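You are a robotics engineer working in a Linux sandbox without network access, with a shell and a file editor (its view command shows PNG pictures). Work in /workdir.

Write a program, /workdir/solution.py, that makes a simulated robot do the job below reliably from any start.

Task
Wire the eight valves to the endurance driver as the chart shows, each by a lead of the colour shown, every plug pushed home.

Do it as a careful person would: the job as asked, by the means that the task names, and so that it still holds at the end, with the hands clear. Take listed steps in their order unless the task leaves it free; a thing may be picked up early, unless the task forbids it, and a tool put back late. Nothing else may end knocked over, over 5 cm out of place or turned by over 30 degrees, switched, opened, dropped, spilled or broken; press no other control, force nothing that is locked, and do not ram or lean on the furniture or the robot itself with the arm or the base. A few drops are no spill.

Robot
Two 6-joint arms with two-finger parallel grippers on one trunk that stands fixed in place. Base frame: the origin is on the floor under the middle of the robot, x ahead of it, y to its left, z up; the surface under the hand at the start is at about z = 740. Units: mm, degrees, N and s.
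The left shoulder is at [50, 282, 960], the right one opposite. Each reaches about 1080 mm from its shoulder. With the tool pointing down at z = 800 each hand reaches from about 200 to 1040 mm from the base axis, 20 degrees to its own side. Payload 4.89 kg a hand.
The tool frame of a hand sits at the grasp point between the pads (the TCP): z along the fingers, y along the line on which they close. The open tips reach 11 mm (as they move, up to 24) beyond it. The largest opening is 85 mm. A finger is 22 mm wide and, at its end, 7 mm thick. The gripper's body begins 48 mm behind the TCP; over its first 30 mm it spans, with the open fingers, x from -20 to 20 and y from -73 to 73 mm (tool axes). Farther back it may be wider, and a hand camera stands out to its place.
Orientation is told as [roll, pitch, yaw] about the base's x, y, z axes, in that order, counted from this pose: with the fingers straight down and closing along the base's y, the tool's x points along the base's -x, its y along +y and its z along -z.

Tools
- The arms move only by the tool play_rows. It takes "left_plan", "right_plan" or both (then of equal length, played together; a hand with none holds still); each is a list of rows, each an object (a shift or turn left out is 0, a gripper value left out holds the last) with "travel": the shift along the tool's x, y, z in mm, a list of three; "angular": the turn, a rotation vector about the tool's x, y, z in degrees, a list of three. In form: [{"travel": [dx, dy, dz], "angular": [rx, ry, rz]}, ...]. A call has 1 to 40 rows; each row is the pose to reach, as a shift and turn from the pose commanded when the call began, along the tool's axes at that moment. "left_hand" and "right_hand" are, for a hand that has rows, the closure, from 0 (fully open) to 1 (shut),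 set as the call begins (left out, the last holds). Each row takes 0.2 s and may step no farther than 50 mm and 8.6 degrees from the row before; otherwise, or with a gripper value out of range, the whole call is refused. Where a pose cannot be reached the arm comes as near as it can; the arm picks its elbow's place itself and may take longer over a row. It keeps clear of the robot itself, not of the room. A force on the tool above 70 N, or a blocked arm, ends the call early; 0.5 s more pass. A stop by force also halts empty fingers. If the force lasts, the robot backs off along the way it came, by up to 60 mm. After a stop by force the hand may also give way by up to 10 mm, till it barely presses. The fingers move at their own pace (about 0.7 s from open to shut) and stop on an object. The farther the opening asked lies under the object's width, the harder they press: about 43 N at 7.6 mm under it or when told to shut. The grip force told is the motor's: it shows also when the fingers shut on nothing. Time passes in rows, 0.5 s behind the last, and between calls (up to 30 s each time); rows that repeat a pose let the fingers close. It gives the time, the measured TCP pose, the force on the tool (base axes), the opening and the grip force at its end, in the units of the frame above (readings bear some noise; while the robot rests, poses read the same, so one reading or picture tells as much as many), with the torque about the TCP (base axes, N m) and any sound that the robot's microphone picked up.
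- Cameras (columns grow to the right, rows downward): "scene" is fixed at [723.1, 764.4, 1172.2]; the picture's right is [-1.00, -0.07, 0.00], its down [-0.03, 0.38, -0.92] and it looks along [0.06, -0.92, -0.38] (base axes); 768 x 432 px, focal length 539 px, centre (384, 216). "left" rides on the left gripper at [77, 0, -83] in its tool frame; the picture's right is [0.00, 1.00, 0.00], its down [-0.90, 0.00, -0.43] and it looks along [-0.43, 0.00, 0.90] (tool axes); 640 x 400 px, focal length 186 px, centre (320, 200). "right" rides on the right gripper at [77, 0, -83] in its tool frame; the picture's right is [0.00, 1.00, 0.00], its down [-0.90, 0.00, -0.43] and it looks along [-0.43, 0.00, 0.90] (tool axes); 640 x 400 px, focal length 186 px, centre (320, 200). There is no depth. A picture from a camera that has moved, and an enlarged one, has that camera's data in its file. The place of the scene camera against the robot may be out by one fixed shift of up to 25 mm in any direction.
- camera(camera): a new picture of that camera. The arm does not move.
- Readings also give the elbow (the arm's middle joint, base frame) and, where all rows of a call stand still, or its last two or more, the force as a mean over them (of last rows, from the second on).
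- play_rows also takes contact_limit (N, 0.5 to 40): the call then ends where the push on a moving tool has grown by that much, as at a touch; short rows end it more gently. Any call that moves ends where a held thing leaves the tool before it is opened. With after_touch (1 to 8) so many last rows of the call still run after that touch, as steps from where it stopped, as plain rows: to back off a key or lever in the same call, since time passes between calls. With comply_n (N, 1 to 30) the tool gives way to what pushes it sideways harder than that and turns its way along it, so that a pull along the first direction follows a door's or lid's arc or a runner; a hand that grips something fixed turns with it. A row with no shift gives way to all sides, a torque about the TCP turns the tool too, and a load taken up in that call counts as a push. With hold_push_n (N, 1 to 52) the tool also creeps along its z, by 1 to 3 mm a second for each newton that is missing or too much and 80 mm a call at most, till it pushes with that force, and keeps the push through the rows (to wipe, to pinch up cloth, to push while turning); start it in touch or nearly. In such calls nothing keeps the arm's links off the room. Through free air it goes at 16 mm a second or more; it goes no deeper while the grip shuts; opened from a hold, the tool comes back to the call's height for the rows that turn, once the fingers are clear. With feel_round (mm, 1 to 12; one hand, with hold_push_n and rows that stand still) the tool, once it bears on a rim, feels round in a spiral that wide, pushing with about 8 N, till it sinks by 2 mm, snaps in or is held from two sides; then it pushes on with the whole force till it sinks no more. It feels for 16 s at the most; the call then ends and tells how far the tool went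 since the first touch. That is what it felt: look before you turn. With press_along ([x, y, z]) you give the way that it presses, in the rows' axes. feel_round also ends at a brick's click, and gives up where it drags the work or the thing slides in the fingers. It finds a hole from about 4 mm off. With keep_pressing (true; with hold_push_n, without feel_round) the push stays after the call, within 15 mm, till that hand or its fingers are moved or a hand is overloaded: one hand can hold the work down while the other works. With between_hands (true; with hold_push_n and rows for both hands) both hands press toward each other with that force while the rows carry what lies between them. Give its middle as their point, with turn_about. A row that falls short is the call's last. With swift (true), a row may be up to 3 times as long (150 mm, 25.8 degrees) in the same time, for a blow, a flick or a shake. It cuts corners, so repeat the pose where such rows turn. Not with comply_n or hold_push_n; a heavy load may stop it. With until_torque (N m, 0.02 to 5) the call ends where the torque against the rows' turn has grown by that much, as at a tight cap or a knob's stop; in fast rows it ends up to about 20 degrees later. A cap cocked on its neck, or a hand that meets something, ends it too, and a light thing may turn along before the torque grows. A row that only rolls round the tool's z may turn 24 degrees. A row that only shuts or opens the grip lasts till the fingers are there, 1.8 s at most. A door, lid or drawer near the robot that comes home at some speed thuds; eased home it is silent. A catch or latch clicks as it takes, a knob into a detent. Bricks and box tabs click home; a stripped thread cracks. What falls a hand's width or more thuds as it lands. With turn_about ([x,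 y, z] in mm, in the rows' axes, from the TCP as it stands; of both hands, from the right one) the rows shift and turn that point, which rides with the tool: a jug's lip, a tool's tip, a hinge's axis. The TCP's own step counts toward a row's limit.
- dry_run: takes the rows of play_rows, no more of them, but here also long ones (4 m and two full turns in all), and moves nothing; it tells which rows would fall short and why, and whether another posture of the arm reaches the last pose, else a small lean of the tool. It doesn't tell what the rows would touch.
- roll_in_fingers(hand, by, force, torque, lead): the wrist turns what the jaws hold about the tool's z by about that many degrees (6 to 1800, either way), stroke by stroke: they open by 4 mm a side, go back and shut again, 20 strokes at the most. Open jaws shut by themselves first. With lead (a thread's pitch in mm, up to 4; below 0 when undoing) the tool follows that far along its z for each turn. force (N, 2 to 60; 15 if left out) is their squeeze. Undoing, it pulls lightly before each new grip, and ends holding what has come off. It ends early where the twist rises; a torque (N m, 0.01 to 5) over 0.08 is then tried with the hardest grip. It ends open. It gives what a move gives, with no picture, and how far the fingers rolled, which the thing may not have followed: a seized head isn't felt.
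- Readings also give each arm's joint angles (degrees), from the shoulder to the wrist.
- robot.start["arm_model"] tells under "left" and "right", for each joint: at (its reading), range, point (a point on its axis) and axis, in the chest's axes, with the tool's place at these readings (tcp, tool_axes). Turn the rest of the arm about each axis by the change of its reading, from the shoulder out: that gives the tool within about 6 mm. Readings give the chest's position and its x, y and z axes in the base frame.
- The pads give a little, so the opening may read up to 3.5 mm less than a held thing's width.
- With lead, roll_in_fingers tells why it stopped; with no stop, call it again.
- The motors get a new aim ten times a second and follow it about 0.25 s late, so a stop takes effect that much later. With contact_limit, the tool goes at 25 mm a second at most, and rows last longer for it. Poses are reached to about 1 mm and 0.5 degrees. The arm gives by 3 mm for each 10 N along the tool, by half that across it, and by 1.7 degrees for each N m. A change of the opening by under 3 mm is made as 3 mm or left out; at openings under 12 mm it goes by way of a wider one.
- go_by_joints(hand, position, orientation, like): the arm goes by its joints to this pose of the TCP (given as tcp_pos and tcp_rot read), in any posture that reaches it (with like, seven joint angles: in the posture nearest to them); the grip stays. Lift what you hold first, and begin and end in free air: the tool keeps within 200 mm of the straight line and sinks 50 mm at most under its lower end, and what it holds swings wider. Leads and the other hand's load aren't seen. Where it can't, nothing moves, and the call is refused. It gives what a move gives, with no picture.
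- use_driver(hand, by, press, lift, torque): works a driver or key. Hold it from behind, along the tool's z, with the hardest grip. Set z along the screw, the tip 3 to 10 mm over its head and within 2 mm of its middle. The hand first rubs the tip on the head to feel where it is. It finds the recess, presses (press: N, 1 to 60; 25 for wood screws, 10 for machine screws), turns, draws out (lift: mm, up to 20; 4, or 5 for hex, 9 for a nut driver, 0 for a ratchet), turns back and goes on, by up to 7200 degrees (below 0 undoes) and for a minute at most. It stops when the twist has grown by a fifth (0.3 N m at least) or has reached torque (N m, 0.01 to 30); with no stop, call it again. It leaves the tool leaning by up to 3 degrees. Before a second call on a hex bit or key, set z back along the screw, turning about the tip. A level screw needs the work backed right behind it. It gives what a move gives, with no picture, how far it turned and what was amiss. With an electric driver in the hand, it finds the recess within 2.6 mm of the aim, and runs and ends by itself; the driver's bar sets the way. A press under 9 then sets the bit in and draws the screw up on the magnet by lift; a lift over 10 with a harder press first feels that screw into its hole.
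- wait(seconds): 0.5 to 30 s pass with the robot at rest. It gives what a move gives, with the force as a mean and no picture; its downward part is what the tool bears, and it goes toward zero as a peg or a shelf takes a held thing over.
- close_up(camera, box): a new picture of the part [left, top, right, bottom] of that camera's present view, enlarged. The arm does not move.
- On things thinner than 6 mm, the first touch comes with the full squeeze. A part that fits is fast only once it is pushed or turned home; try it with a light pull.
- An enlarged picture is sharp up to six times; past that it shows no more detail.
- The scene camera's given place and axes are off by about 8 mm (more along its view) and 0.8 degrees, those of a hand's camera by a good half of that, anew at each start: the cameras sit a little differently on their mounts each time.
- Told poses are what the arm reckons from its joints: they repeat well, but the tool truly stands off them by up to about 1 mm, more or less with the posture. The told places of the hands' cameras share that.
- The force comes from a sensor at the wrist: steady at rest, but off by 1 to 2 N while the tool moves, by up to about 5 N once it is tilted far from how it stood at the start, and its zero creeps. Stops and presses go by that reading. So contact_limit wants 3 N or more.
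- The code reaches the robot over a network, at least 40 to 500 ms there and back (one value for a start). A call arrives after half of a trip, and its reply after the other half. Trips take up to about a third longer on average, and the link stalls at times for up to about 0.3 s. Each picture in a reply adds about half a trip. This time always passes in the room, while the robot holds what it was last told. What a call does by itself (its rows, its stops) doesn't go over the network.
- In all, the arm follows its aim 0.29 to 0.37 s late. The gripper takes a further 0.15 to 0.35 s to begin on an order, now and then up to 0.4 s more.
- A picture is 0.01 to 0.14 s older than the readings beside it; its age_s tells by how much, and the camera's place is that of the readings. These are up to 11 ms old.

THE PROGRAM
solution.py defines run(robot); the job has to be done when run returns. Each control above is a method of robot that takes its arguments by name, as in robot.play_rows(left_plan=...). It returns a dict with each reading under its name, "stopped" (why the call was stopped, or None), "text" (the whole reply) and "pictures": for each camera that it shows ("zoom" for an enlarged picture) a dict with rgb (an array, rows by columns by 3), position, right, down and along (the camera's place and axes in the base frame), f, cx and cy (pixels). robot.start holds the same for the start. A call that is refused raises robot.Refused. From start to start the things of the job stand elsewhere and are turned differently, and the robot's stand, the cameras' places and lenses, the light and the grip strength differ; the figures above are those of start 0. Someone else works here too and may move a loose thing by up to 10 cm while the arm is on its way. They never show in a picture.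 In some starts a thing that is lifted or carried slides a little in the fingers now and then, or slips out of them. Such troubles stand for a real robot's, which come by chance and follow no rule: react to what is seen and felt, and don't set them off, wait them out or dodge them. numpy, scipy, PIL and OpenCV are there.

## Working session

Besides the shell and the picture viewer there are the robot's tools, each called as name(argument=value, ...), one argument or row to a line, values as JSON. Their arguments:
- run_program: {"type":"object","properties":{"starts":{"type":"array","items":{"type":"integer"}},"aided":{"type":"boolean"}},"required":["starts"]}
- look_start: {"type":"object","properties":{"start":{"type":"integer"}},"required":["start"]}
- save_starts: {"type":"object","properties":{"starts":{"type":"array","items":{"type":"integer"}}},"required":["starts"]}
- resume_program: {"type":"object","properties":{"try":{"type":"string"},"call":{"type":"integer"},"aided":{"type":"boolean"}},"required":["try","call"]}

Start 0 reads:
clock: 0.0
left_tcp_pos: [668.2, 243.0, 1000.3]
left_tcp_rot: [0.0, 0.0, 0.0]
left_force: [0.0, 0.0, 0.0]
left_moment: [0.0, 0.0, 0.0]
left_width: 85.3
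left_finger_force: 0.0
left_joint angles: [4.0, 19.9, 0.0, 87.4, 107.4, 90.0, 4.0]
left_elbow: [204.1, 403.1, 1360.1]
right_tcp_pos: [634.5, -244.8, 998.9]
right_tcp_rot: [0.0, 0.0, 0.0]
right_force: [0.0, 0.0, 0.0]
right_moment: [0.0, 0.0, 0.0]
right_width: 85.3
right_finger_force: 0.2
right_joint angles: [4.1, 15.7, 0.0, 93.4, 109.1, 90.0, 4.1]
right_elbow: [173.9, -404.9, 1369.1]
chest position: [-0.0, 0.1, 960.0]
chest axes: [[1.0, 0.0, 0.0], [0.0, 1.0, 0.0], [0.0, 0.0, 1.0]]
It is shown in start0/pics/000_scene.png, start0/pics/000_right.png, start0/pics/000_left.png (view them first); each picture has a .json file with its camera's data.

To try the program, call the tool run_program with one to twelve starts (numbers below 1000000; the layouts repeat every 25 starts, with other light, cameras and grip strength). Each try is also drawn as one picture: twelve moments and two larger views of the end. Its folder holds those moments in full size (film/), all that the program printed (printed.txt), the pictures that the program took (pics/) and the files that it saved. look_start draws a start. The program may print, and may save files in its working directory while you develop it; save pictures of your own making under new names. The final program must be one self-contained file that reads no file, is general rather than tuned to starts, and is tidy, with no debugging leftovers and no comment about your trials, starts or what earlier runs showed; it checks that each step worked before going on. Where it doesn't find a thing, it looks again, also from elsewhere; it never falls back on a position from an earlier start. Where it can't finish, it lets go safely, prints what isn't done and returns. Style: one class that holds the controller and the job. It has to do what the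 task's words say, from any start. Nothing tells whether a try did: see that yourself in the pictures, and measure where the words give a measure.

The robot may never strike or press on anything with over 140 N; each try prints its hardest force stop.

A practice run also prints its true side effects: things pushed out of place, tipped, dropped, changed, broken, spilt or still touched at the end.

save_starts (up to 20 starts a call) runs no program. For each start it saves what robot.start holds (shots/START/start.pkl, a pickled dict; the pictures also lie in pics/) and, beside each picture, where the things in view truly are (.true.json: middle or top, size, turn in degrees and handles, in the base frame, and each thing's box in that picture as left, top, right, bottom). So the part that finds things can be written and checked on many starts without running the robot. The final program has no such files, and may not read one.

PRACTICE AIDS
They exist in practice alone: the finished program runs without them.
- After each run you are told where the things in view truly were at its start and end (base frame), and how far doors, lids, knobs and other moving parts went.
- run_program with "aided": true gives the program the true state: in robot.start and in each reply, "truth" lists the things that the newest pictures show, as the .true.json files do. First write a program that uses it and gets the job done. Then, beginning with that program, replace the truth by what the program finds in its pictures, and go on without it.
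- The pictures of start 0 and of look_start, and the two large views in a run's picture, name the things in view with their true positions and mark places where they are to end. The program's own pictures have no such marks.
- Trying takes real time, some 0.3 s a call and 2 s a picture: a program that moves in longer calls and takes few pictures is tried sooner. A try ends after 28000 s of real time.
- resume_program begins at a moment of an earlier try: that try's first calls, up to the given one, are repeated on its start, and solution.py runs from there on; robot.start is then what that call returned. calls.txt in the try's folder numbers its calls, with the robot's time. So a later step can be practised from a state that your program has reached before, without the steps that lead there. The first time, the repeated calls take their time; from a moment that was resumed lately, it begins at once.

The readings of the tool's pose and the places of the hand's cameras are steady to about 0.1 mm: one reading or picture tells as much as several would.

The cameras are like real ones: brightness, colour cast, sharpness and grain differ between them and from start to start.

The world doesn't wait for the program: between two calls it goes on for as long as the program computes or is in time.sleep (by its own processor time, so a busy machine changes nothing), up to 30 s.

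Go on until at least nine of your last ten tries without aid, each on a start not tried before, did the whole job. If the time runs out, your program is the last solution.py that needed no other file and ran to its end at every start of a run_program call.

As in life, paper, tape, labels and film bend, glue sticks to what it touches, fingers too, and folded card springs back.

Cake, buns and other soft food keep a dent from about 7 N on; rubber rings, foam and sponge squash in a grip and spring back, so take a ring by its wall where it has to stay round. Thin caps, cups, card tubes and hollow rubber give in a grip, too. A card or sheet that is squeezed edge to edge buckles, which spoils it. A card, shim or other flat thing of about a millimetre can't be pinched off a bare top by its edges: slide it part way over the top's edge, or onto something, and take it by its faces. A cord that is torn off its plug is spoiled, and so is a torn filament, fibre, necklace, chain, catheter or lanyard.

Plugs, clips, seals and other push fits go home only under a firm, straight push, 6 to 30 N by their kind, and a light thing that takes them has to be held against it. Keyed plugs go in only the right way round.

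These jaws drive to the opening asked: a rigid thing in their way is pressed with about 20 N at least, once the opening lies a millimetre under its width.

```bash
cd /workdir; ls -laR . | head -50; cat start0/pics/*.json; nproc; free -g; python3 -c "import sys; print(sys.version)"; pip list 2>/dev/null | head -60
```

```text
.:
total 16
drwxr-xr-x  4 agent agent 4096 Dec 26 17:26 .
drwxr-xr-x 22 root  root  4096 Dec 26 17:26 ..
drwxr-xr-x  2 agent agent 4096 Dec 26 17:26 pics
drwxr-xr-x  3 agent agent 4096 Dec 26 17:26 start0

./pics:
total 8
drwxr-xr-x 2 agent agent 4096 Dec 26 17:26 .
drwxr-xr-x 4 agent agent 4096 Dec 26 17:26 ..

./start0:
total 12
drwxr-xr-x 3 agent agent 4096 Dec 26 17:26 .
drwxr-xr-x 4 agent agent 4096 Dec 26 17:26 ..
drwxr-xr-x 2 agent agent 4096 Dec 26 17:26 pics

./start0/pics:
total 1268
drwxr-xr-x 2 agent agent   4096 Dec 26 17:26 .
drwxr-xr-x 3 agent agent   4096 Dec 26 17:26 ..
-rw-r--r-- 1 agent agent    192 Jan  1  1970 000_left.json
-rw-r--r-- 1 agent agent 369410 Jan  1  1970 000_left.png
-rw-r--r-- 1 agent agent    194 Jan  1  1970 000_right.json
-rw-r--r-- 1 agent agent 406314 Jan  1  1970 000_right.png
-rw-r--r-- 1 agent agent    197 Jan  1  1970 000_scene.json
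-rw-r--r-- 1 agent agent 492107 Jan  1  1970 000_scene.png
{"position": [589.9, 242.9, 1083.1], "right": [0.0002, 1.0, -0.0014], "down": [0.9024, 0.0004, 0.431], "along": [0.431, -0.0013, -0.9024], "f": 186.5, "cx": 320.0, "cy": 200.0, "age_s": 0.126}{"position": [557.2, -245.2, 1081.9], "right": [0.001, 1.0, -0.001], "down": [0.9019, -0.0005, 0.4319], "along": [0.4319, -0.0013, -0.9019], "f": 186.5, "cx": 320.0, "cy": 200.0, "age_s": 0.115}{"position": [723.1, 764.4, 1172.2], "right": [-0.9977, -0.0683, 0.0], "down": [-0.0262, 0.3825, -0.9236], "along": [0.0631, -0.9214, -0.3834], "f": 539.4, "cx": 384.0, "cy": 216.0, "age_s": 0.134}2
               total        used        free      shared  buff/cache   available
Mem:               3           0           3           0           0           3
Swap:              0           0           0
3.13.15 (main, Aug  5 2026, 12:25:43) [GCC 15.3.0]
```

View /workdir/start0/pics/000_scene.png

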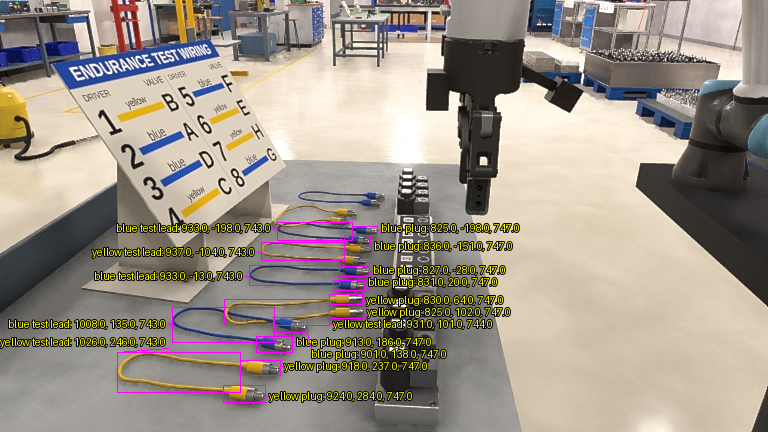

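View /workdir/start0/pics/000_left.png

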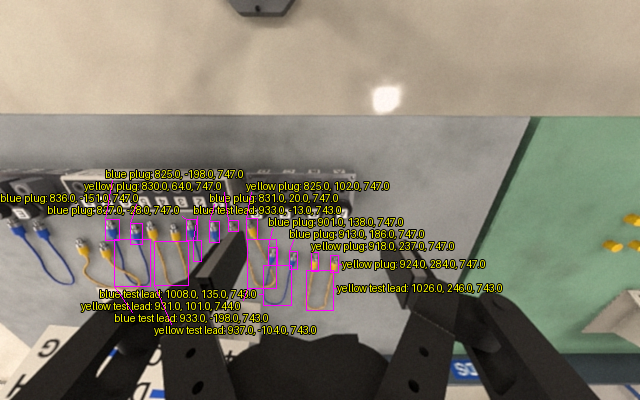

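View /workdir/start0/pics/000_right.png

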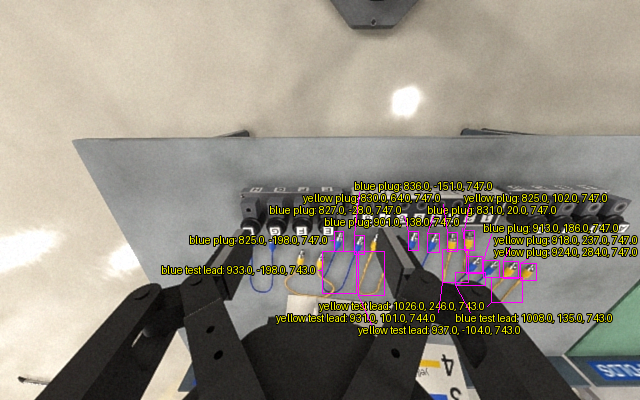

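save_starts(
  starts=[0,1,2,3,4,5,6,7,8,9,10,11,12,13,14,15,16,17,18,19],
)

```text
shots/0: start.pkl, pics/000_scene.true.json, pics/000_right.true.json, pics/000_left.true.json
shots/1: start.pkl, pics/000_scene.true.json, pics/000_right.true.json, pics/000_left.true.json
shots/2: start.pkl, pics/000_scene.true.json, pics/000_right.true.json, pics/000_left.true.json
shots/3: start.pkl, pics/000_scene.true.json, pics/000_right.true.json, pics/000_left.true.json
shots/4: start.pkl, pics/000_scene.true.json, pics/000_right.true.json, pics/000_left.true.json
shots/5: start.pkl, pics/000_scene.true.json, pics/000_right.true.json, pics/000_left.true.json
shots/6: start.pkl, pics/000_scene.true.json, pics/000_right.true.json, pics/000_left.true.json
shots/7: start.pkl, pics/000_scene.true.json, pics/000_right.true.json, pics/000_left.true.json
shots/8: start.pkl, pics/000_scene.true.json, pics/000_right.true.json, pics/000_left.true.json
shots/9: start.pkl, pics/000_scene.true.json, pics/000_right.true.json, pics/000_left.true.json
shots/10: start.pkl, pics/000_scene.true.json, pics/000_right.true.json, pics/000_left.true.json
shots/11: start.pkl, pics/000_scene.true.json, pics/000_right.true.json, pics/000_left.true.json
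shots/12: start.pkl, pics/000_scene.true.json, pics/000_right.true.json, pics/000_left.true.json
shots/13: start.pkl, pics/000_scene.true.json, pics/000_right.true.json, pics/000_left.true.json
shots/14: start.pkl, pics/000_scene.true.json, pics/000_right.true.json, pics/000_left.true.json
shots/15: start.pkl, pics/000_scene.true.json, pics/000_right.true.json, pics/000_left.true.json
shots/16: start.pkl, pics/000_scene.true.json, pics/000_right.true.json, pics/000_left.true.json
shots/17: start.pkl, pics/000_scene.true.json, pics/000_right.true.json, pics/000_left.true.json
shots/18: start.pkl, pics/000_scene.true.json, pics/000_right.true.json, pics/000_left.true.json
shots/19: start.pkl, pics/000_scene.true.json, pics/000_right.true.json, pics/000_left.true.json
```

```bash
cd /workdir; ls -R shots | head -40; python3 -c "
import numpy, scipy, PIL, cv2
print(numpy.__version__, scipy.__version__, PIL.__version__, cv2.__version__)"; python3 -c "import matplotlib; print(matplotlib.__version__)"; python3 -c "import sklearn"; python3 -c "import torch"; which gcc g++ ; fc-list | head
```

```text
shots:
0
1
10
11
12
13
14
15
16
17
18
19
2
3
4
5
6
7
8
9

shots/0:
pics
start.pkl

shots/0/pics:
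000_left.json
000_left.png
000_left.true.json
000_right.json
000_right.png
000_right.true.json
000_scene.json
000_scene.png
000_scene.true.json

shots/1:
pics
start.pkl
2.3.5 1.16.1 12.3.0 4.12.0Traceback (most recent call last):
  File "<string>", line 1, in <module>
    import matplotlib; print(matplotlib.__version__)
    ^^^^^^^^^^^^^^^^^
ModuleNotFoundError: No module named 'matplotlib'
Traceback (most recent call last):
  File "<string>", line 1, in <module>
    import sklearn
ModuleNotFoundError: No module named 'sklearn'
Traceback (most recent call last):
  File "<string>", line 1, in <module>
    import torch
ModuleNotFoundError: No module named 'torch'
which: no gcc in (/usr/local/sbin:/usr/local/bin:/usr/sbin:/usr/bin:/sbin:/bin)
which: no g++ in (/usr/local/sbin:/usr/local/bin:/usr/sbin:/usr/bin:/sbin:/bin)
bash: fc-list: command not found
```

```bash
cd /workdir; cat shots/0/pics/000_scene.true.json; echo; echo; cat shots/0/pics/000_right.true.json; python3 -c "
import pickle
d=pickle.load(open('shots/0/start.pkl','rb'))
for k,v in d.items():
    if k=='pictures': print(k,{c:{a:(b if a!='rgb' else b.shape) for a,b in p.items()} for c,p in v.items()})
    else: print(k,v)
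"
```

```text
{"time_s": 0.0, "things": [{"name": "yellow test lead", "centre": [1026.0, 246.0, 743.0], "corners": [[941.0, 233.0, 747.0], [1089.0, 217.0, 742.0], [1093.0, 255.0, 742.0], [948.0, 281.0, 747.0]], "top_z": 747.0, "box": [117, 352, 240, 392]}, {"name": "yellow plug", "centre": [924.0, 284.0, 747.0], "size": [14.0, 14.0, 51.0], "yaw": -98.0, "tilt": 90, "foot_top_z": [740.0, 754.0], "box": [223, 385, 265, 402]}, {"name": "yellow plug", "centre": [918.0, 237.0, 747.0], "size": [14.0, 14.0, 51.0], "yaw": -98.0, "tilt": 90, "foot_top_z": [740.0, 754.0], "box": [240, 360, 280, 375]}, {"name": "blue test lead", "centre": [1008.0, 135.0, 743.0], "corners": [[924.0, 132.0, 747.0], [1063.0, 102.0, 742.0], [1074.0, 136.0, 742.0], [935.0, 180.0, 747.0]], "top_z": 747.0, "box": [172, 307, 274, 342]}, {"name": "blue plug", "centre": [913.0, 186.0, 747.0], "size": [14.0, 14.0, 51.0], "yaw": -105.0, "tilt": 90, "foot_top_z": [740.0, 754.0], "box": [256, 336, 292, 352]}, {"name": "blue plug", "centre": [901.0, 138.0, 747.0], "size": [14.0, 14.0, 51.0], "yaw": -106.0, "tilt": 90, "foot_top_z": [740.0, 754.0], "box": [273, 317, 307, 332]}, {"name": "blue test lead", "centre": [933.0, -13.0, 743.0], "corners": [[850.0, -30.0, 747.0], [992.0, -37.0, 742.0], [998.0, -2.0, 742.0], [854.0, 18.0, 747.0]], "top_z": 747.0, "box": [249, 265, 339, 285]}, {"name": "blue plug", "centre": [831.0, 20.0, 747.0], "size": [14.0, 14.0, 51.0], "yaw": -95.0, "tilt": 90, "foot_top_z": [740.0, 754.0], "box": [333, 280, 364, 290]}, {"name": "blue plug", "centre": [827.0, -28.0, 747.0], "size": [14.0, 14.0, 51.0], "yaw": -95.0, "tilt": 90, "foot_top_z": [740.0, 754.0], "box": [339, 266, 369, 276]}, {"name": "yellow test lead", "centre": [931.0, 101.0, 744.0], "corners": [[848.0, 106.0, 747.0], [853.0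, 68.0, 747.0], [999.0, 94.0, 746.0], [993.0, 130.0, 745.0]], "top_z": 747.0, "box": [224, 299, 329, 325]}, {"name": "yellow plug", "centre": [825.0, 102.0, 747.0], "size": [14.0, 14.0, 51.0], "yaw": -78.0, "tilt": 90, "foot_top_z": [740.0, 754.0], "box": [329, 307, 363, 318]}, {"name": "yellow plug", "centre": [830.0, 64.0, 747.0], "size": [14.0, 14.0, 51.0], "yaw": -80.0, "tilt": 90, "foot_top_z": [740.0, 754.0], "box": [329, 294, 362, 304]}, {"name": "blue test lead", "centre": [933.0, -198.0, 743.0], "corners": [[848.0, -203.0, 747.0], [992.0, -228.0, 742.0], [998.0, -196.0, 742.0], [859.0, -156.0, 747.0]], "top_z": 747.0, "box": [277, 222, 352, 240]}, {"name": "blue plug", "centre": [836.0, -151.0, 747.0], "size": [14.0, 14.0, 51.0], "yaw": -103.0, "tilt": 90, "foot_top_z": [740.0, 754.0], "box": [344, 235, 370, 245]}, {"name": "blue plug", "centre": [825.0, -198.0, 747.0], "size": [14.0, 14.0, 51.0], "yaw": -103.0, "tilt": 90, "foot_top_z": [740.0, 754.0], "box": [352, 226, 377, 235]}, {"name": "yellow test lead", "centre": [937.0, -104.0, 743.0], "corners": [[852.0, -116.0, 747.0], [1000.0, -133.0, 742.0], [1004.0, -95.0, 742.0], [859.0, -69.0, 747.0]], "top_z": 747.0, "box": [261, 242, 344, 260]}]}

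{"time_s": 0.0, "things": [{"name": "yellow test lead", "centre": [1026.0, 246.0, 743.0], "corners": [[941.0, 233.0, 747.0], [1089.0, 217.0, 742.0], [1093.0, 255.0, 742.0], [948.0, 281.0, 747.0]], "top_z": 747.0, "box": [491, 277, 522, 302]}, {"name": "yellow plug", "centre": [924.0, 284.0, 747.0], "size": [14.0, 14.0, 51.0], "yaw": -98.0, "tilt": 90, "foot_top_z": [740.0, 754.0], "box": [520, 263, 536, 280]}, {"name": "yellow plug", "centre": [918.0, 237.0, 747.0], "size": [14.0, 14.0, 51.0], "yaw": -98.0, "tilt": 90, "foot_top_z": [740.0, 754.0], "box": [503, 261, 518, 278]}, {"name": "blue test lead", "centre": [1008.0, 135.0, 743.0], "corners": [[924.0, 132.0, 747.0], [1063.0, 102.0, 742.0], [1074.0, 136.0, 742.0], [935.0, 180.0, 747.0]], "top_z": 747.0, "box": [455, 272, 485, 285]}, {"name": "blue plug", "centre": [913.0, 186.0, 747.0], "size": [14.0, 14.0, 51.0], "yaw": -105.0, "tilt": 90, "foot_top_z": [740.0, 754.0], "box": [483, 260, 499, 277]}, {"name": "blue plug", "centre": [901.0, 138.0, 747.0], "size": [14.0, 14.0, 51.0], "yaw": -106.0, "tilt": 90, "foot_top_z": [740.0, 754.0], "box": [466, 256, 482, 273]}, {"name": "blue test lead", "centre": [933.0, -13.0, 743.0], "corners": [[850.0, -30.0, 747.0], [992.0, -37.0, 742.0], [998.0, -2.0, 742.0], [854.0, 18.0, 747.0]], "top_z": 747.0}, {"name": "blue plug", "centre": [831.0, 20.0, 747.0], "size": [14.0, 14.0, 51.0], "yaw": -95.0, "tilt": 90, "foot_top_z": [740.0, 754.0], "box": [427, 233, 439, 252]}, {"name": "blue plug", "centre": [827.0, -28.0, 747.0], "size": [14.0, 14.0, 51.0], "yaw": -95.0, "tilt": 90, "foot_top_z": [740.0, 754.0], "box": [408, 231, 418, 250]}, {"name": "yellow test lead", "centre": [931.0, 101.0, 744.0], "corners": [[848.0, 106.0, 747.0], [853.0, 68.0, 747.0], [999.0, 94.0, 746.0], [993.0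, 130.0, 745.0]], "top_z": 747.0, "box": [442, 249, 468, 282]}, {"name": "yellow plug", "centre": [825.0, 102.0, 747.0], "size": [14.0, 14.0, 51.0], "yaw": -78.0, "tilt": 90, "foot_top_z": [740.0, 754.0], "box": [464, 230, 474, 250]}, {"name": "yellow plug", "centre": [830.0, 64.0, 747.0], "size": [14.0, 14.0, 51.0], "yaw": -80.0, "tilt": 90, "foot_top_z": [740.0, 754.0], "box": [447, 232, 457, 251]}, {"name": "blue test lead", "centre": [933.0, -198.0, 743.0], "corners": [[848.0, -203.0, 747.0], [992.0, -228.0, 742.0], [998.0, -196.0, 742.0], [859.0, -156.0, 747.0]], "top_z": 747.0, "box": [322, 251, 356, 293]}, {"name": "blue plug", "centre": [836.0, -151.0, 747.0], "size": [14.0, 14.0, 51.0], "yaw": -103.0, "tilt": 90, "foot_top_z": [740.0, 754.0], "box": [354, 235, 364, 254]}, {"name": "blue plug", "centre": [825.0, -198.0, 747.0], "size": [14.0, 14.0, 51.0], "yaw": -103.0, "tilt": 90, "foot_top_z": [740.0, 754.0], "box": [334, 231, 343, 251]}, {"name": "yellow test lead", "centre": [937.0, -104.0, 743.0], "corners": [[852.0, -116.0, 747.0], [1000.0, -133.0, 742.0], [1004.0, -95.0, 742.0], [859.0, -69.0, 747.0]], "top_z": 747.0, "box": [358, 251, 384, 295]}]}stopped None
text clock: 0.0
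left_tcp_pos: [668.2, 243.0, 1000.3]
left_tcp_rot: [0.0, 0.0, 0.0]
left_force: [0.0, 0.0, 0.0]
left_moment: [0.0, 0.0, 0.0]
left_width: 85.3
left_finger_force: 0.0
left_joint angles: [4.0, 19.9, 0.0, 87.4, 107.4, 90.0, 4.0]
left_elbow: [204.1, 403.1, 1360.1]
right_tcp_pos: [634.5, -244.8, 998.9]
right_tcp_rot: [0.0, 0.0, 0.0]
right_force: [0.0, 0.0, 0.0]
right_moment: [0.0, 0.0, 0.0]
right_width: 85.3
right_finger_force: 0.2
right_joint angles: [4.1, 15.7, 0.0, 93.4, 109.1, 90.0, 4.1]
right_elbow: [173.9, -404.9, 1369.1]
chest position: [-0.0, 0.1, 960.0]
chest axes: [[1.0, 0.0, 0.0], [0.0, 1.0, 0.0], [0.0, 0.0, 1.0]]
clock 0.0
left_tcp_pos [668.2, 243.0, 1000.3]
left_tcp_rot [0.0, 0.0, 0.0]
left_force [0.0, 0.0, 0.0]
left_moment [0.0, 0.0, 0.0]
left_width 85.3
left_finger_force 0.0
left_joint angles [4.0, 19.9, 0.0, 87.4, 107.4, 90.0, 4.0]
left_elbow [204.1, 403.1, 1360.1]
right_tcp_pos [634.5, -244.8, 998.9]
right_tcp_rot [0.0, 0.0, 0.0]
right_force [0.0, 0.0, 0.0]
right_moment [0.0, 0.0, 0.0]
right_width 85.3
right_finger_force 0.2
right_joint angles [4.1, 15.7, 0.0, 93.4, 109.1, 90.0, 4.1]
right_elbow [173.9, -404.9, 1369.1]
chest position [-0.0, 0.1, 960.0]
chest axes [[1.0, 0.0, 0.0], [0.0, 1.0, 0.0], [0.0, 0.0, 1.0]]
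pictures {'scene': {'position': array([ 723.1,  764.4, 1172.2]), 'right': array([-0.9977, -0.0683,  0.    ]), 'down': array([-0.0262,  0.3825, -0.9236]), 'along': array([ 0.0631, -0.9214, -0.3834]), 'f': 539.4, 'cx': 384.0, 'cy': 216.0, 'age_s': 0.134, 'rgb': (432, 768, 3)}, 'right': {'position': array([ 557.2, -245.2, 1081.9]), 'right': array([ 0.001,  1.   , -0.001]), 'down': array([ 9.019e-01, -5.000e-04,  4.319e-01]), 'along': array([ 0.4319, -0.0013, -0.9019]), 'f': 186.5, 'cx': 320.0, 'cy': 200.0, 'age_s': 0.115, 'rgb': (400, 640, 3)}, 'left': {'position': array([ 589.9,  242.9, 1083.1]), 'right': array([ 2.0e-04,  1.0e+00, -1.4e-03]), 'down': array([9.024e-01, 4.000e-04, 4.310e-01]), 'along': array([ 0.431 , -0.0013, -0.9024]), 'f': 186.5, 'cx': 320.0, 'cy': 200.0, 'age_s': 0.126, 'rgb': (400, 640, 3)}}
arm_model {'left': {'at': [4.0, 19.94, 0.0, 87.44, 107.37, 89.98, 3.99], 'range': [[-170.0, 170.0], [-95.0, 112.0], [0.0, 0.0], [2.0, 164.0], [-66.0, 273.0], [-170.0, 170.0], [-175.0, 175.0]], 'point': [[60.0, 420.0, 0.0], [50.4, 282.3, 0.0], [50.4, 282.3, 0.0], [204.1, 402.9, 399.5], [577.3, 376.8, 282.4], [568.4, 250.1, 282.4], [668.2, 243.1, 182.4]], 'axis': [[0.0, 0.0, -1.0], [0.0698, 0.9976, 0.0], [0.0, 0.0, 0.0], [0.0698, 0.9976, 0.0], [-0.0698, -0.9976, 0.0], [0.9976, -0.0698, -0.0002], [0.0002, 0.0003, 1.0]], 'slides': [False, False, False, False, False, False, False], 'tcp': [668.1, 243.0, 40.3], 'tool_axes': [[-1.0, 0.0002, 0.0002], [0.0002, 1.0, -0.0003], [-0.0002, -0.0003, -1.0]]}, 'right': {'at': [4.06, 15.69, 0.0, 93.38, 109.1, 90.0, 4.11], 'range': [[-170.0, 170.0], [-95.0, 112.0], [0.0, 0.0], [2.0, 164.0], [-66.0, 273.0], [-170.0, 170.0], [-175.0, 175.0]], 'point': [[60.0, -420.0, 0.0], [50.2, -282.3, 0.0], [50.2, -282.3, 0.0], [174.1, -404.9, 409.2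], [543.7, -378.6, 281.1], [534.7, -251.9, 281.1], [634.5, -244.8, 181.2]], 'axis': [[0.0, 0.0, 1.0], [-0.0709, 0.9975, 0.0], [0.0, 0.0, 0.0], [-0.0709, 0.9975, 0.0], [0.0709, -0.9975, 0.0], [-0.9975, -0.0709, -0.0006], [0.0006, 0.0001, -1.0]], 'slides': [False, False, False, False, False, False, False], 'tcp': [634.6, -244.8, 39.1], 'tool_axes': [[-1.0, 0.0007, -0.0006], [0.0007, 1.0, 0.0001], [0.0006, 0.0001, -1.0]]}}
```

View /workdir/shots/0/pics/000_scene.png

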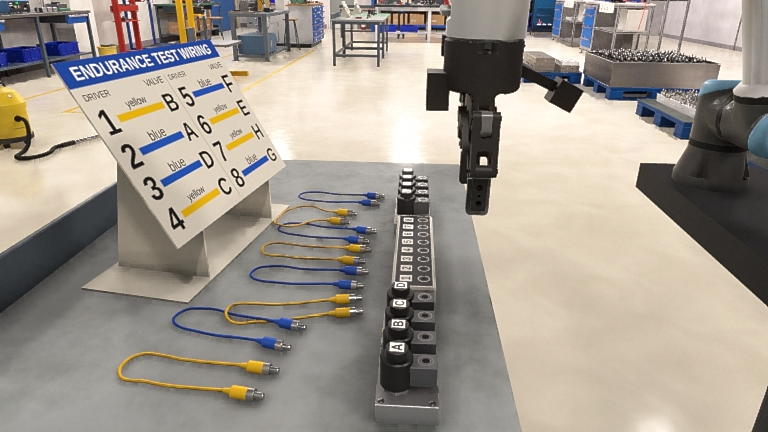

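save_starts(
  starts=[20,21,22,23,24],
)

```text
shots/20: start.pkl, pics/000_scene.true.json, pics/000_right.true.json, pics/000_left.true.json
shots/21: start.pkl, pics/000_scene.true.json, pics/000_right.true.json, pics/000_left.true.json
shots/22: start.pkl, pics/000_scene.true.json, pics/000_right.true.json, pics/000_left.true.json
shots/23: start.pkl, pics/000_scene.true.json, pics/000_right.true.json, pics/000_left.true.json
shots/24: start.pkl, pics/000_scene.true.json, pics/000_right.true.json, pics/000_left.true.json
```

```bash
cd /workdir; mkdir -p v; cat > mont.py <<'E'
import cv2,numpy as np,sys
def mont(files,cols,out,scale=1.0):
    ims=[cv2.imread(f) if isinstance(f,str) else f for f in files]
    ims=[cv2.resize(i,None,fx=scale,fy=scale,interpolation=cv2.INTER_AREA if scale<1 else cv2.INTER_CUBIC) for i in ims]
    h=max(i.shape[0] for i in ims);w=max(i.shape[1] for i in ims)
    rows=(len(ims)+cols-1)//cols
    M=np.zeros((rows*h,cols*w,3),np.uint8)
    for k,i in enumerate(ims):
        if i.ndim==2: i=cv2.cvtColor(i,cv2.COLOR_GRAY2BGR)
        M[k//cols*h:k//cols*h+i.shape[0],k%cols*w:k%cols*w+i.shape[1]]=i
    cv2.imwrite(out,M)
E
python3 -c "
from mont import *
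mont([f'shots/{i}/pics/000_scene.png' for i in range(1,7)],2,'v/a.png')
mont([f'shots/{i}/pics/000_scene.png' for i in range(7,13)],2,'v/b.png')
mont([f'shots/{i}/pics/000_scene.png' for i in range(13,25)],3,'v/c.png',0.8)
"
```

```text
(no output)
```

View /workdir/v/a.png

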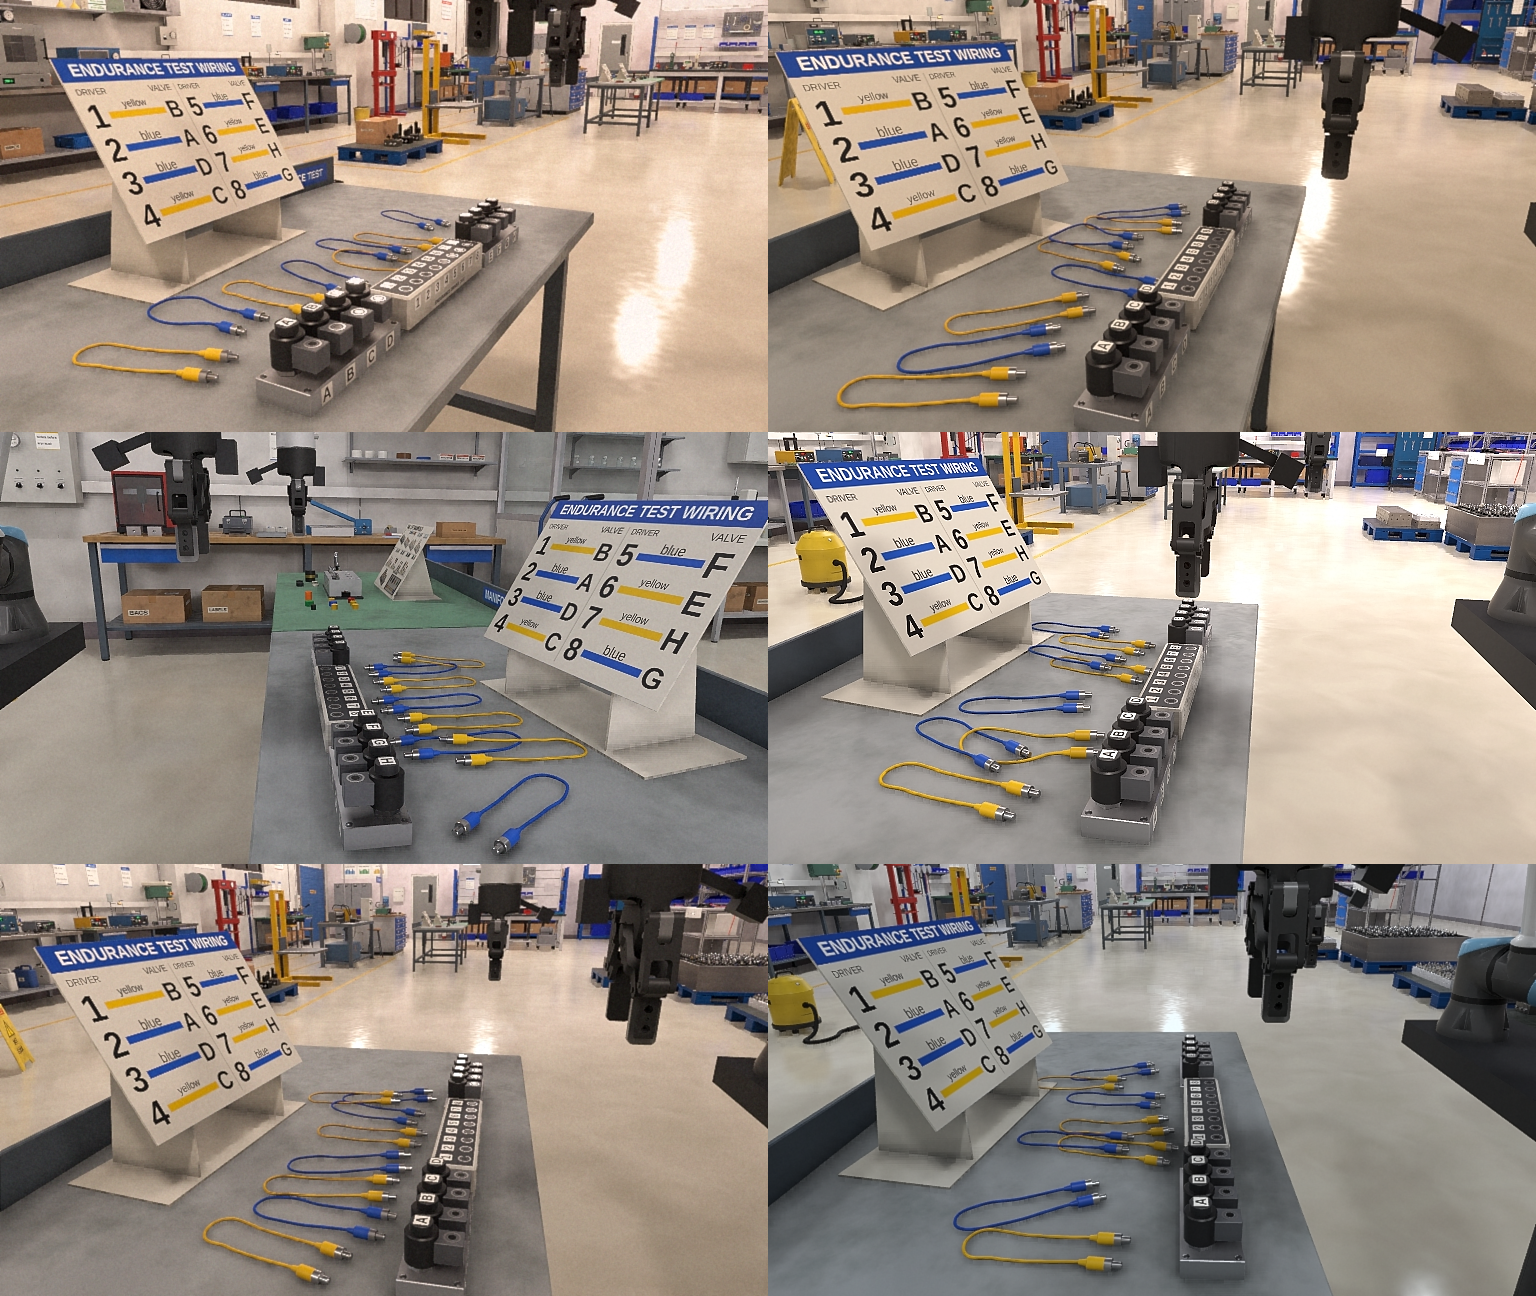

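View /workdir/v/b.png

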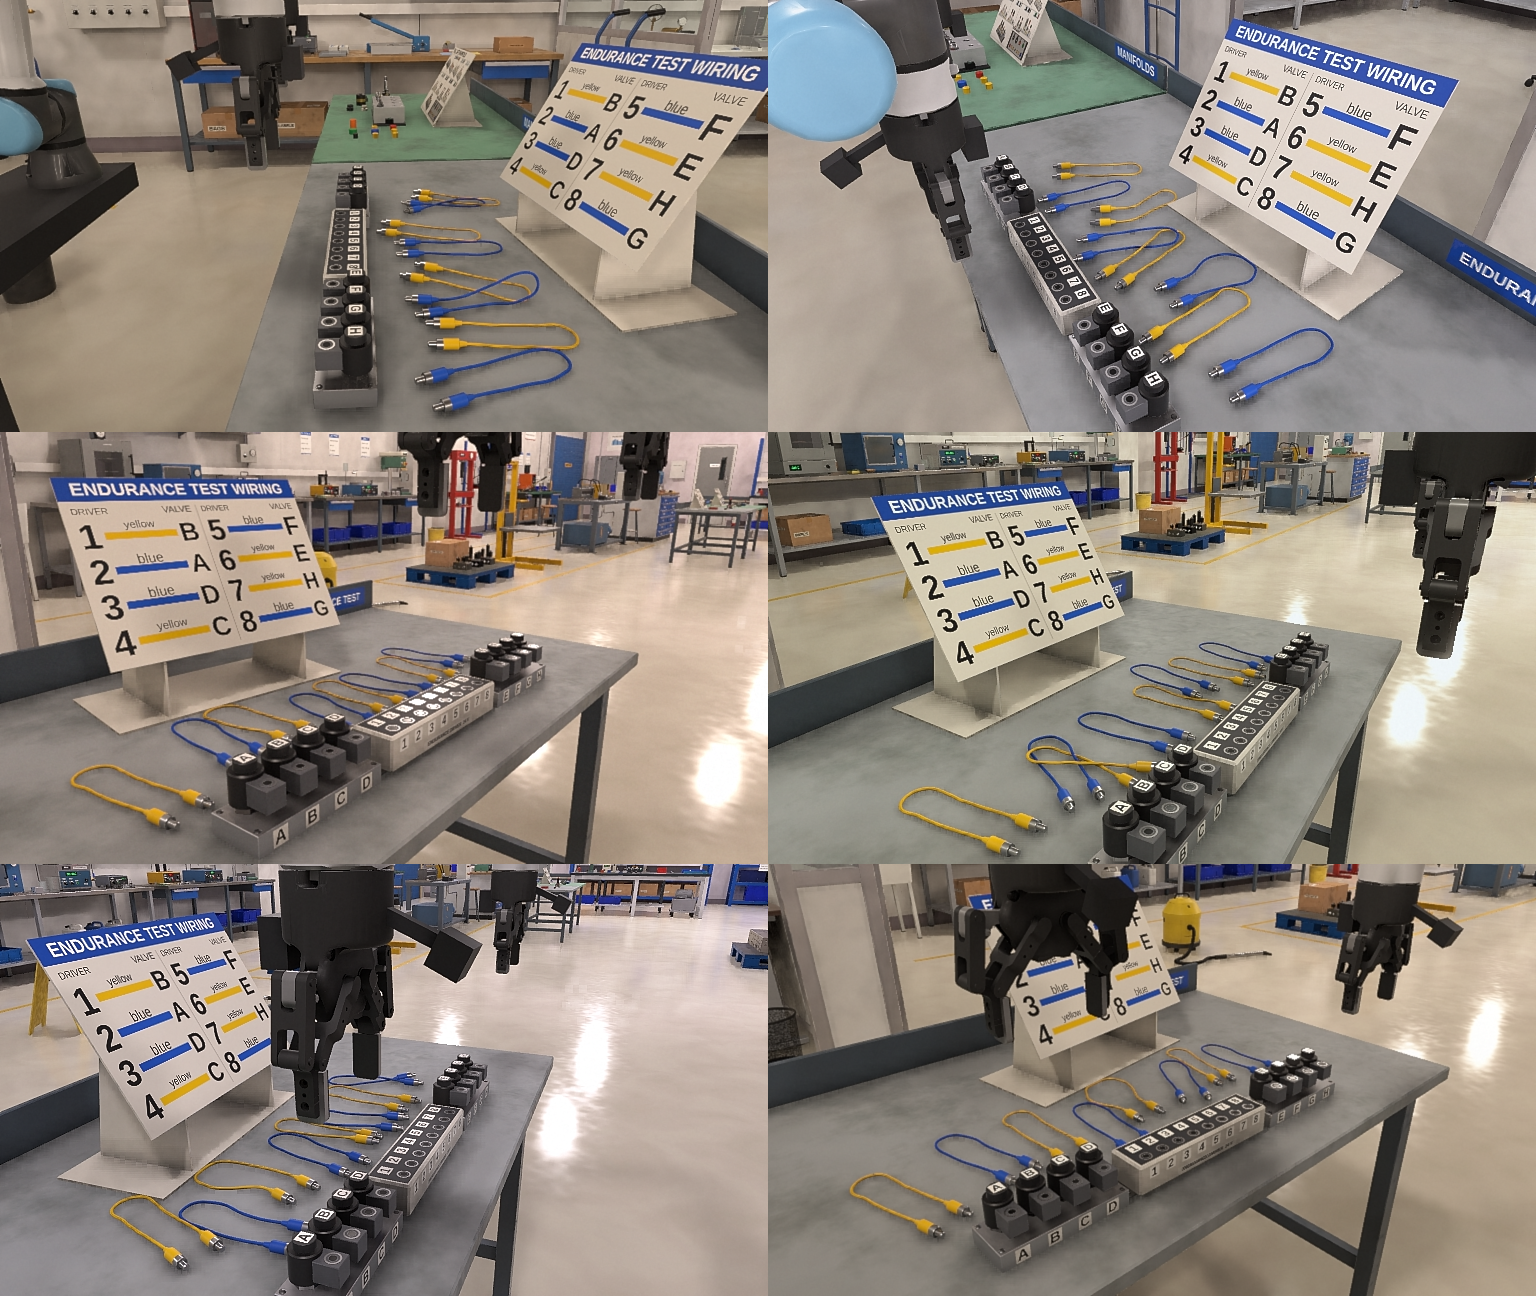

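View /workdir/v/c.png

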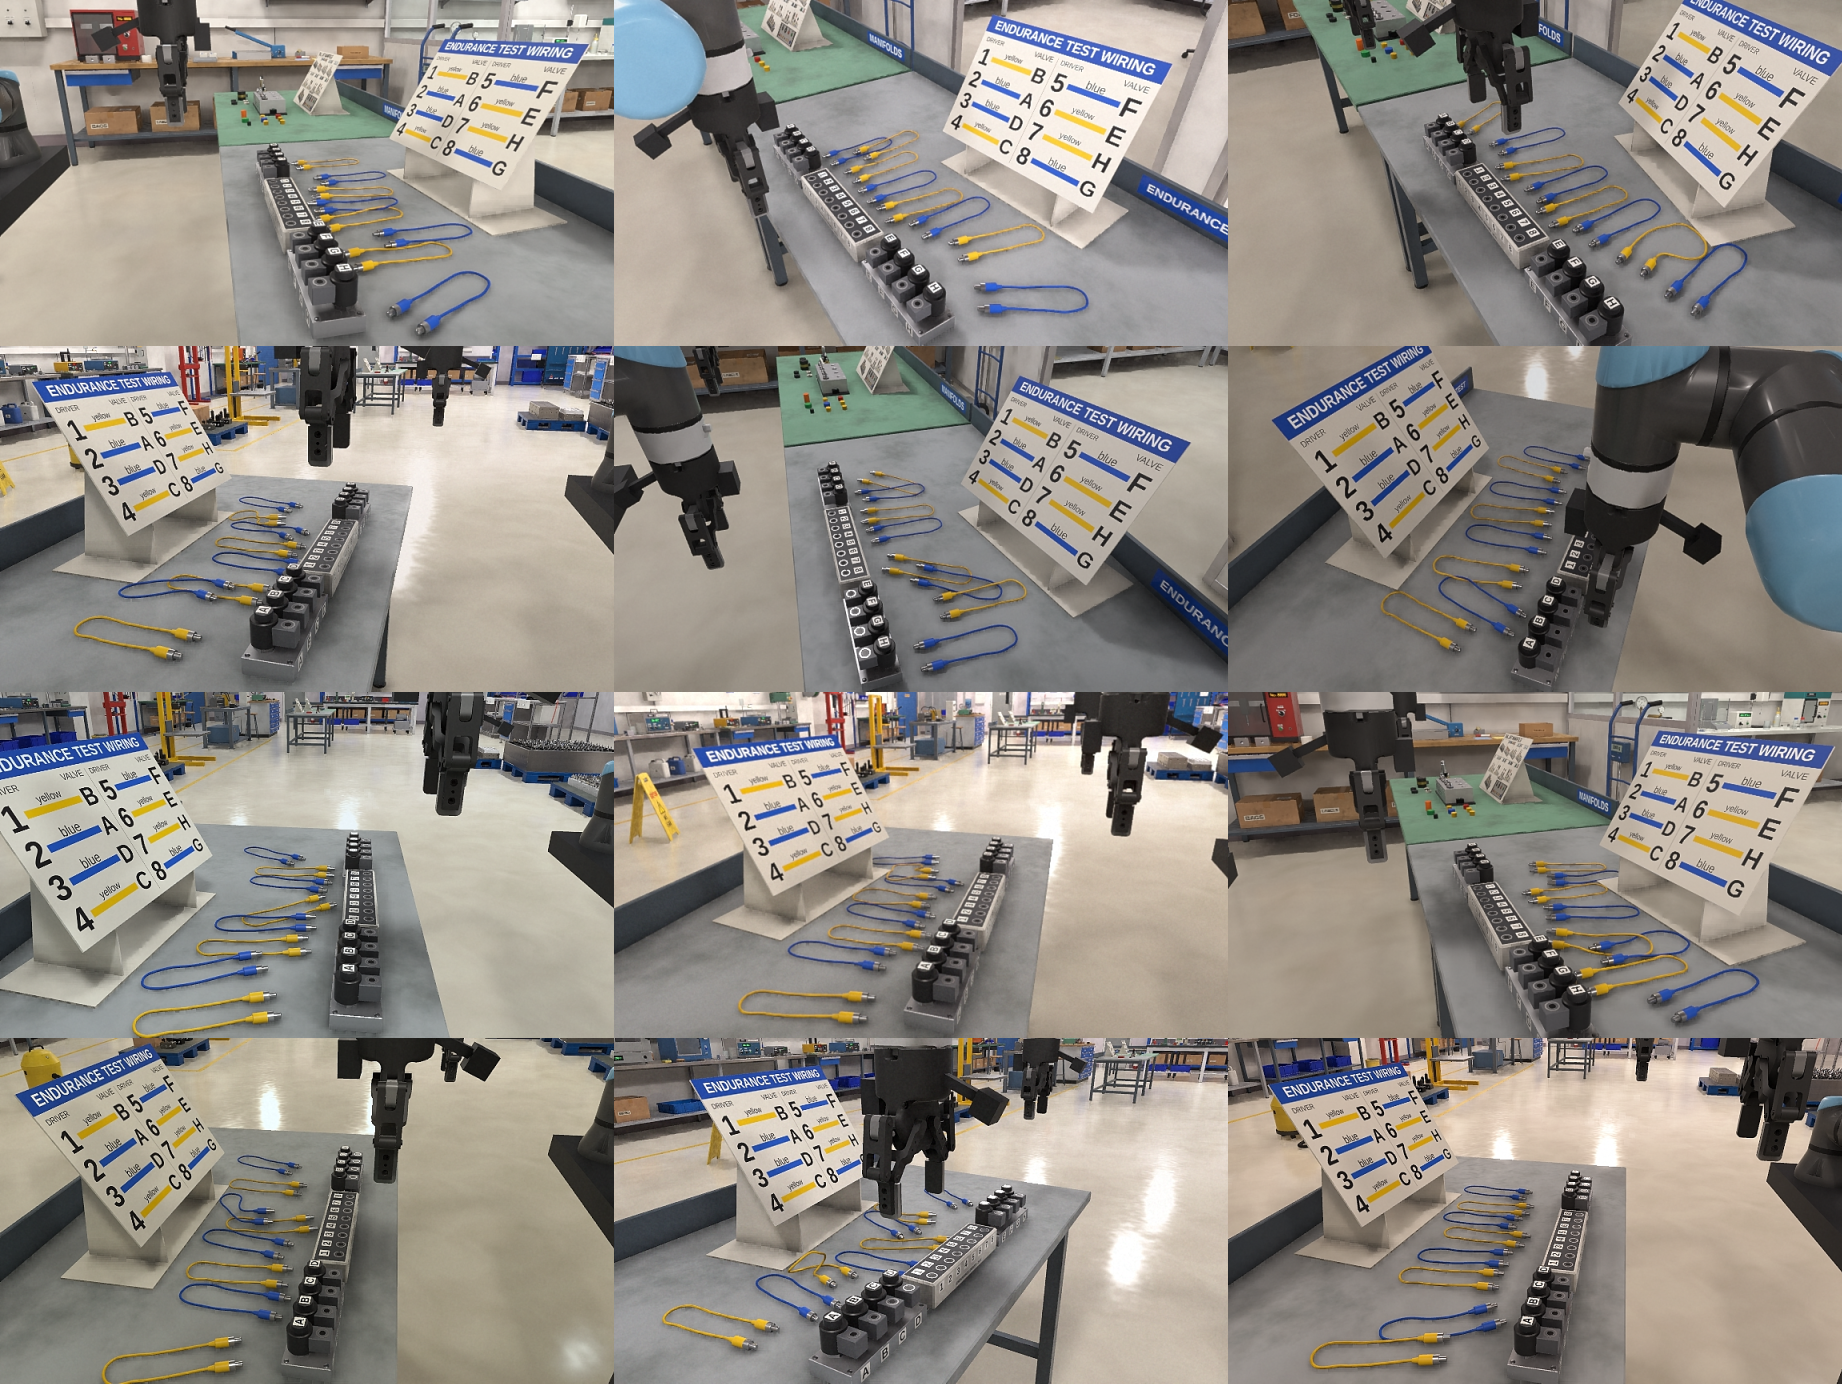

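```bash
cd /workdir; cat > devlib.py <<'E'
import numpy as np, pickle, json, cv2, time
from scipy.spatial.transform import Rotation as Rot
R0=np.diag([-1.,1.,-1.])
def rpy2R(r): return Rot.from_euler('xyz',r,degrees=True).as_matrix()@R0
def R2rpy(R): return Rot.from_matrix(R@R0.T).as_euler('xyz',degrees=True)
class Dev:
    def __init__(s,robot):
        s.r=robot; s.last=robot.start; s.n=0
    def pose(s,h): return np.array(s.last[h+'_tcp_pos'],float), rpy2R(s.last[h+'_tcp_rot'])
    def rows(s,h,p,R,step=40.,turn=7.):
        p0,Ra=s.pose(h)
        d=Ra.T@(np.array(p,float)-p0); w=Rot.from_matrix(Ra.T@R).as_rotvec(degrees=True)
        n=int(max(1,np.ceil(np.linalg.norm(d)/step),np.ceil(np.linalg.norm(w)/turn)))
        return [{'travel':list(map(float,d*k/n)),'angular':list(map(float,w*k/n))} for k in range(1,n+1)]
    def move(s,h,p,R,step=40.,turn=7.,grip=None,**kw):
        rows=s.rows(h,p,R,step,turn)
        if grip is not None: kw[h+'_hand']=grip
        t=time.time()
        s.last=s.r.play_rows(**{h+'_plan':rows[:40]},**kw)
        L=s.last
        print('move',h,np.round(p,1),'->',L[h+'_tcp_pos'],L[h+'_tcp_rot'],'F',L[h+'_force'],'w',L[h+'_width'],L[h+'_finger_force'],'stop',L['stopped'],'t',L['clock'],'real %.1f'%(time.time()-t),list(L.get('pictures',{})))
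        return s.last
    def save(s,rep,name):
        pickle.dump(rep,open(name+'.pkl','wb'))
    def cam(s,c,name):
        t=time.time();rep=s.r.camera(camera=c); s.save(rep,name); print('cam',name,'real %.1f'%(time.time()-t)); return rep
    def zoom(s,c,box,name):
        t=time.time();rep=s.r.close_up(camera=c,box=[int(b) for b in box]); s.save(rep,name); print('zoom',name,'real %.1f'%(time.time()-t),{k:(v if k!='rgb' else v.shape) for k,v in rep['pictures']['zoom'].items()}); return rep
def proj(pic,P):
    d=np.array(P,float)-pic['position']
    z=d@pic['along']
    return np.stack([pic['cx']+pic['f']*(d@pic['right'])/z,pic['cy']+pic['f']*(d@pic['down'])/z],-1)
E
cat > body.py <<'E'
def run(robot):
    D=Dev(robot)
    print(robot.start.keys())
    print(json.dumps(robot.start.get('truth')))
    r=D.move('left',[790,150,900],rpy2R([0,0,0]))
    print(r['text']); print(r.keys())
    r=D.cam('left','a'); print(r['text']); print(json.dumps(r.get('truth')))
    pic=r['pictures']['left']
    for nm,P in (('b',[740,190,790]),('c',[825,85,747]),('d',[735,0,780])):
        u,v=proj(pic,P)
        r=D.zoom('left',[u-53,v-33,u+53,v+33],nm)
    print(r['text'])
    r=D.move('left',[800,100,800],rpy2R([0,20,0]))
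    r=D.cam('left','e'); print(json.dumps(r.get('truth')))
    pic=r['pictures']['left']
    u,v=proj(pic,[815,85,747]); D.zoom('left',[u-53,v-33,u+53,v+33],'f')
    r=D.move('left',[800,100,900],rpy2R([0,0,0]))
    r=D.move('left',[810,-20,870],rpy2R([0,10,0]))
    r=D.cam('left','g'); print(json.dumps(r.get('truth')))
    pic=r['pictures']['left']
    u,v=proj(pic,[735,-20,780]); D.zoom('left',[u-53,v-33,u+53,v+33],'h')
    D.zoom('scene',[340,300,468,400],'i')
    D.zoom('scene',[200,350,328,422],'j')
E
cat devlib.py body.py > solution.py
```

```text
(no output)
```

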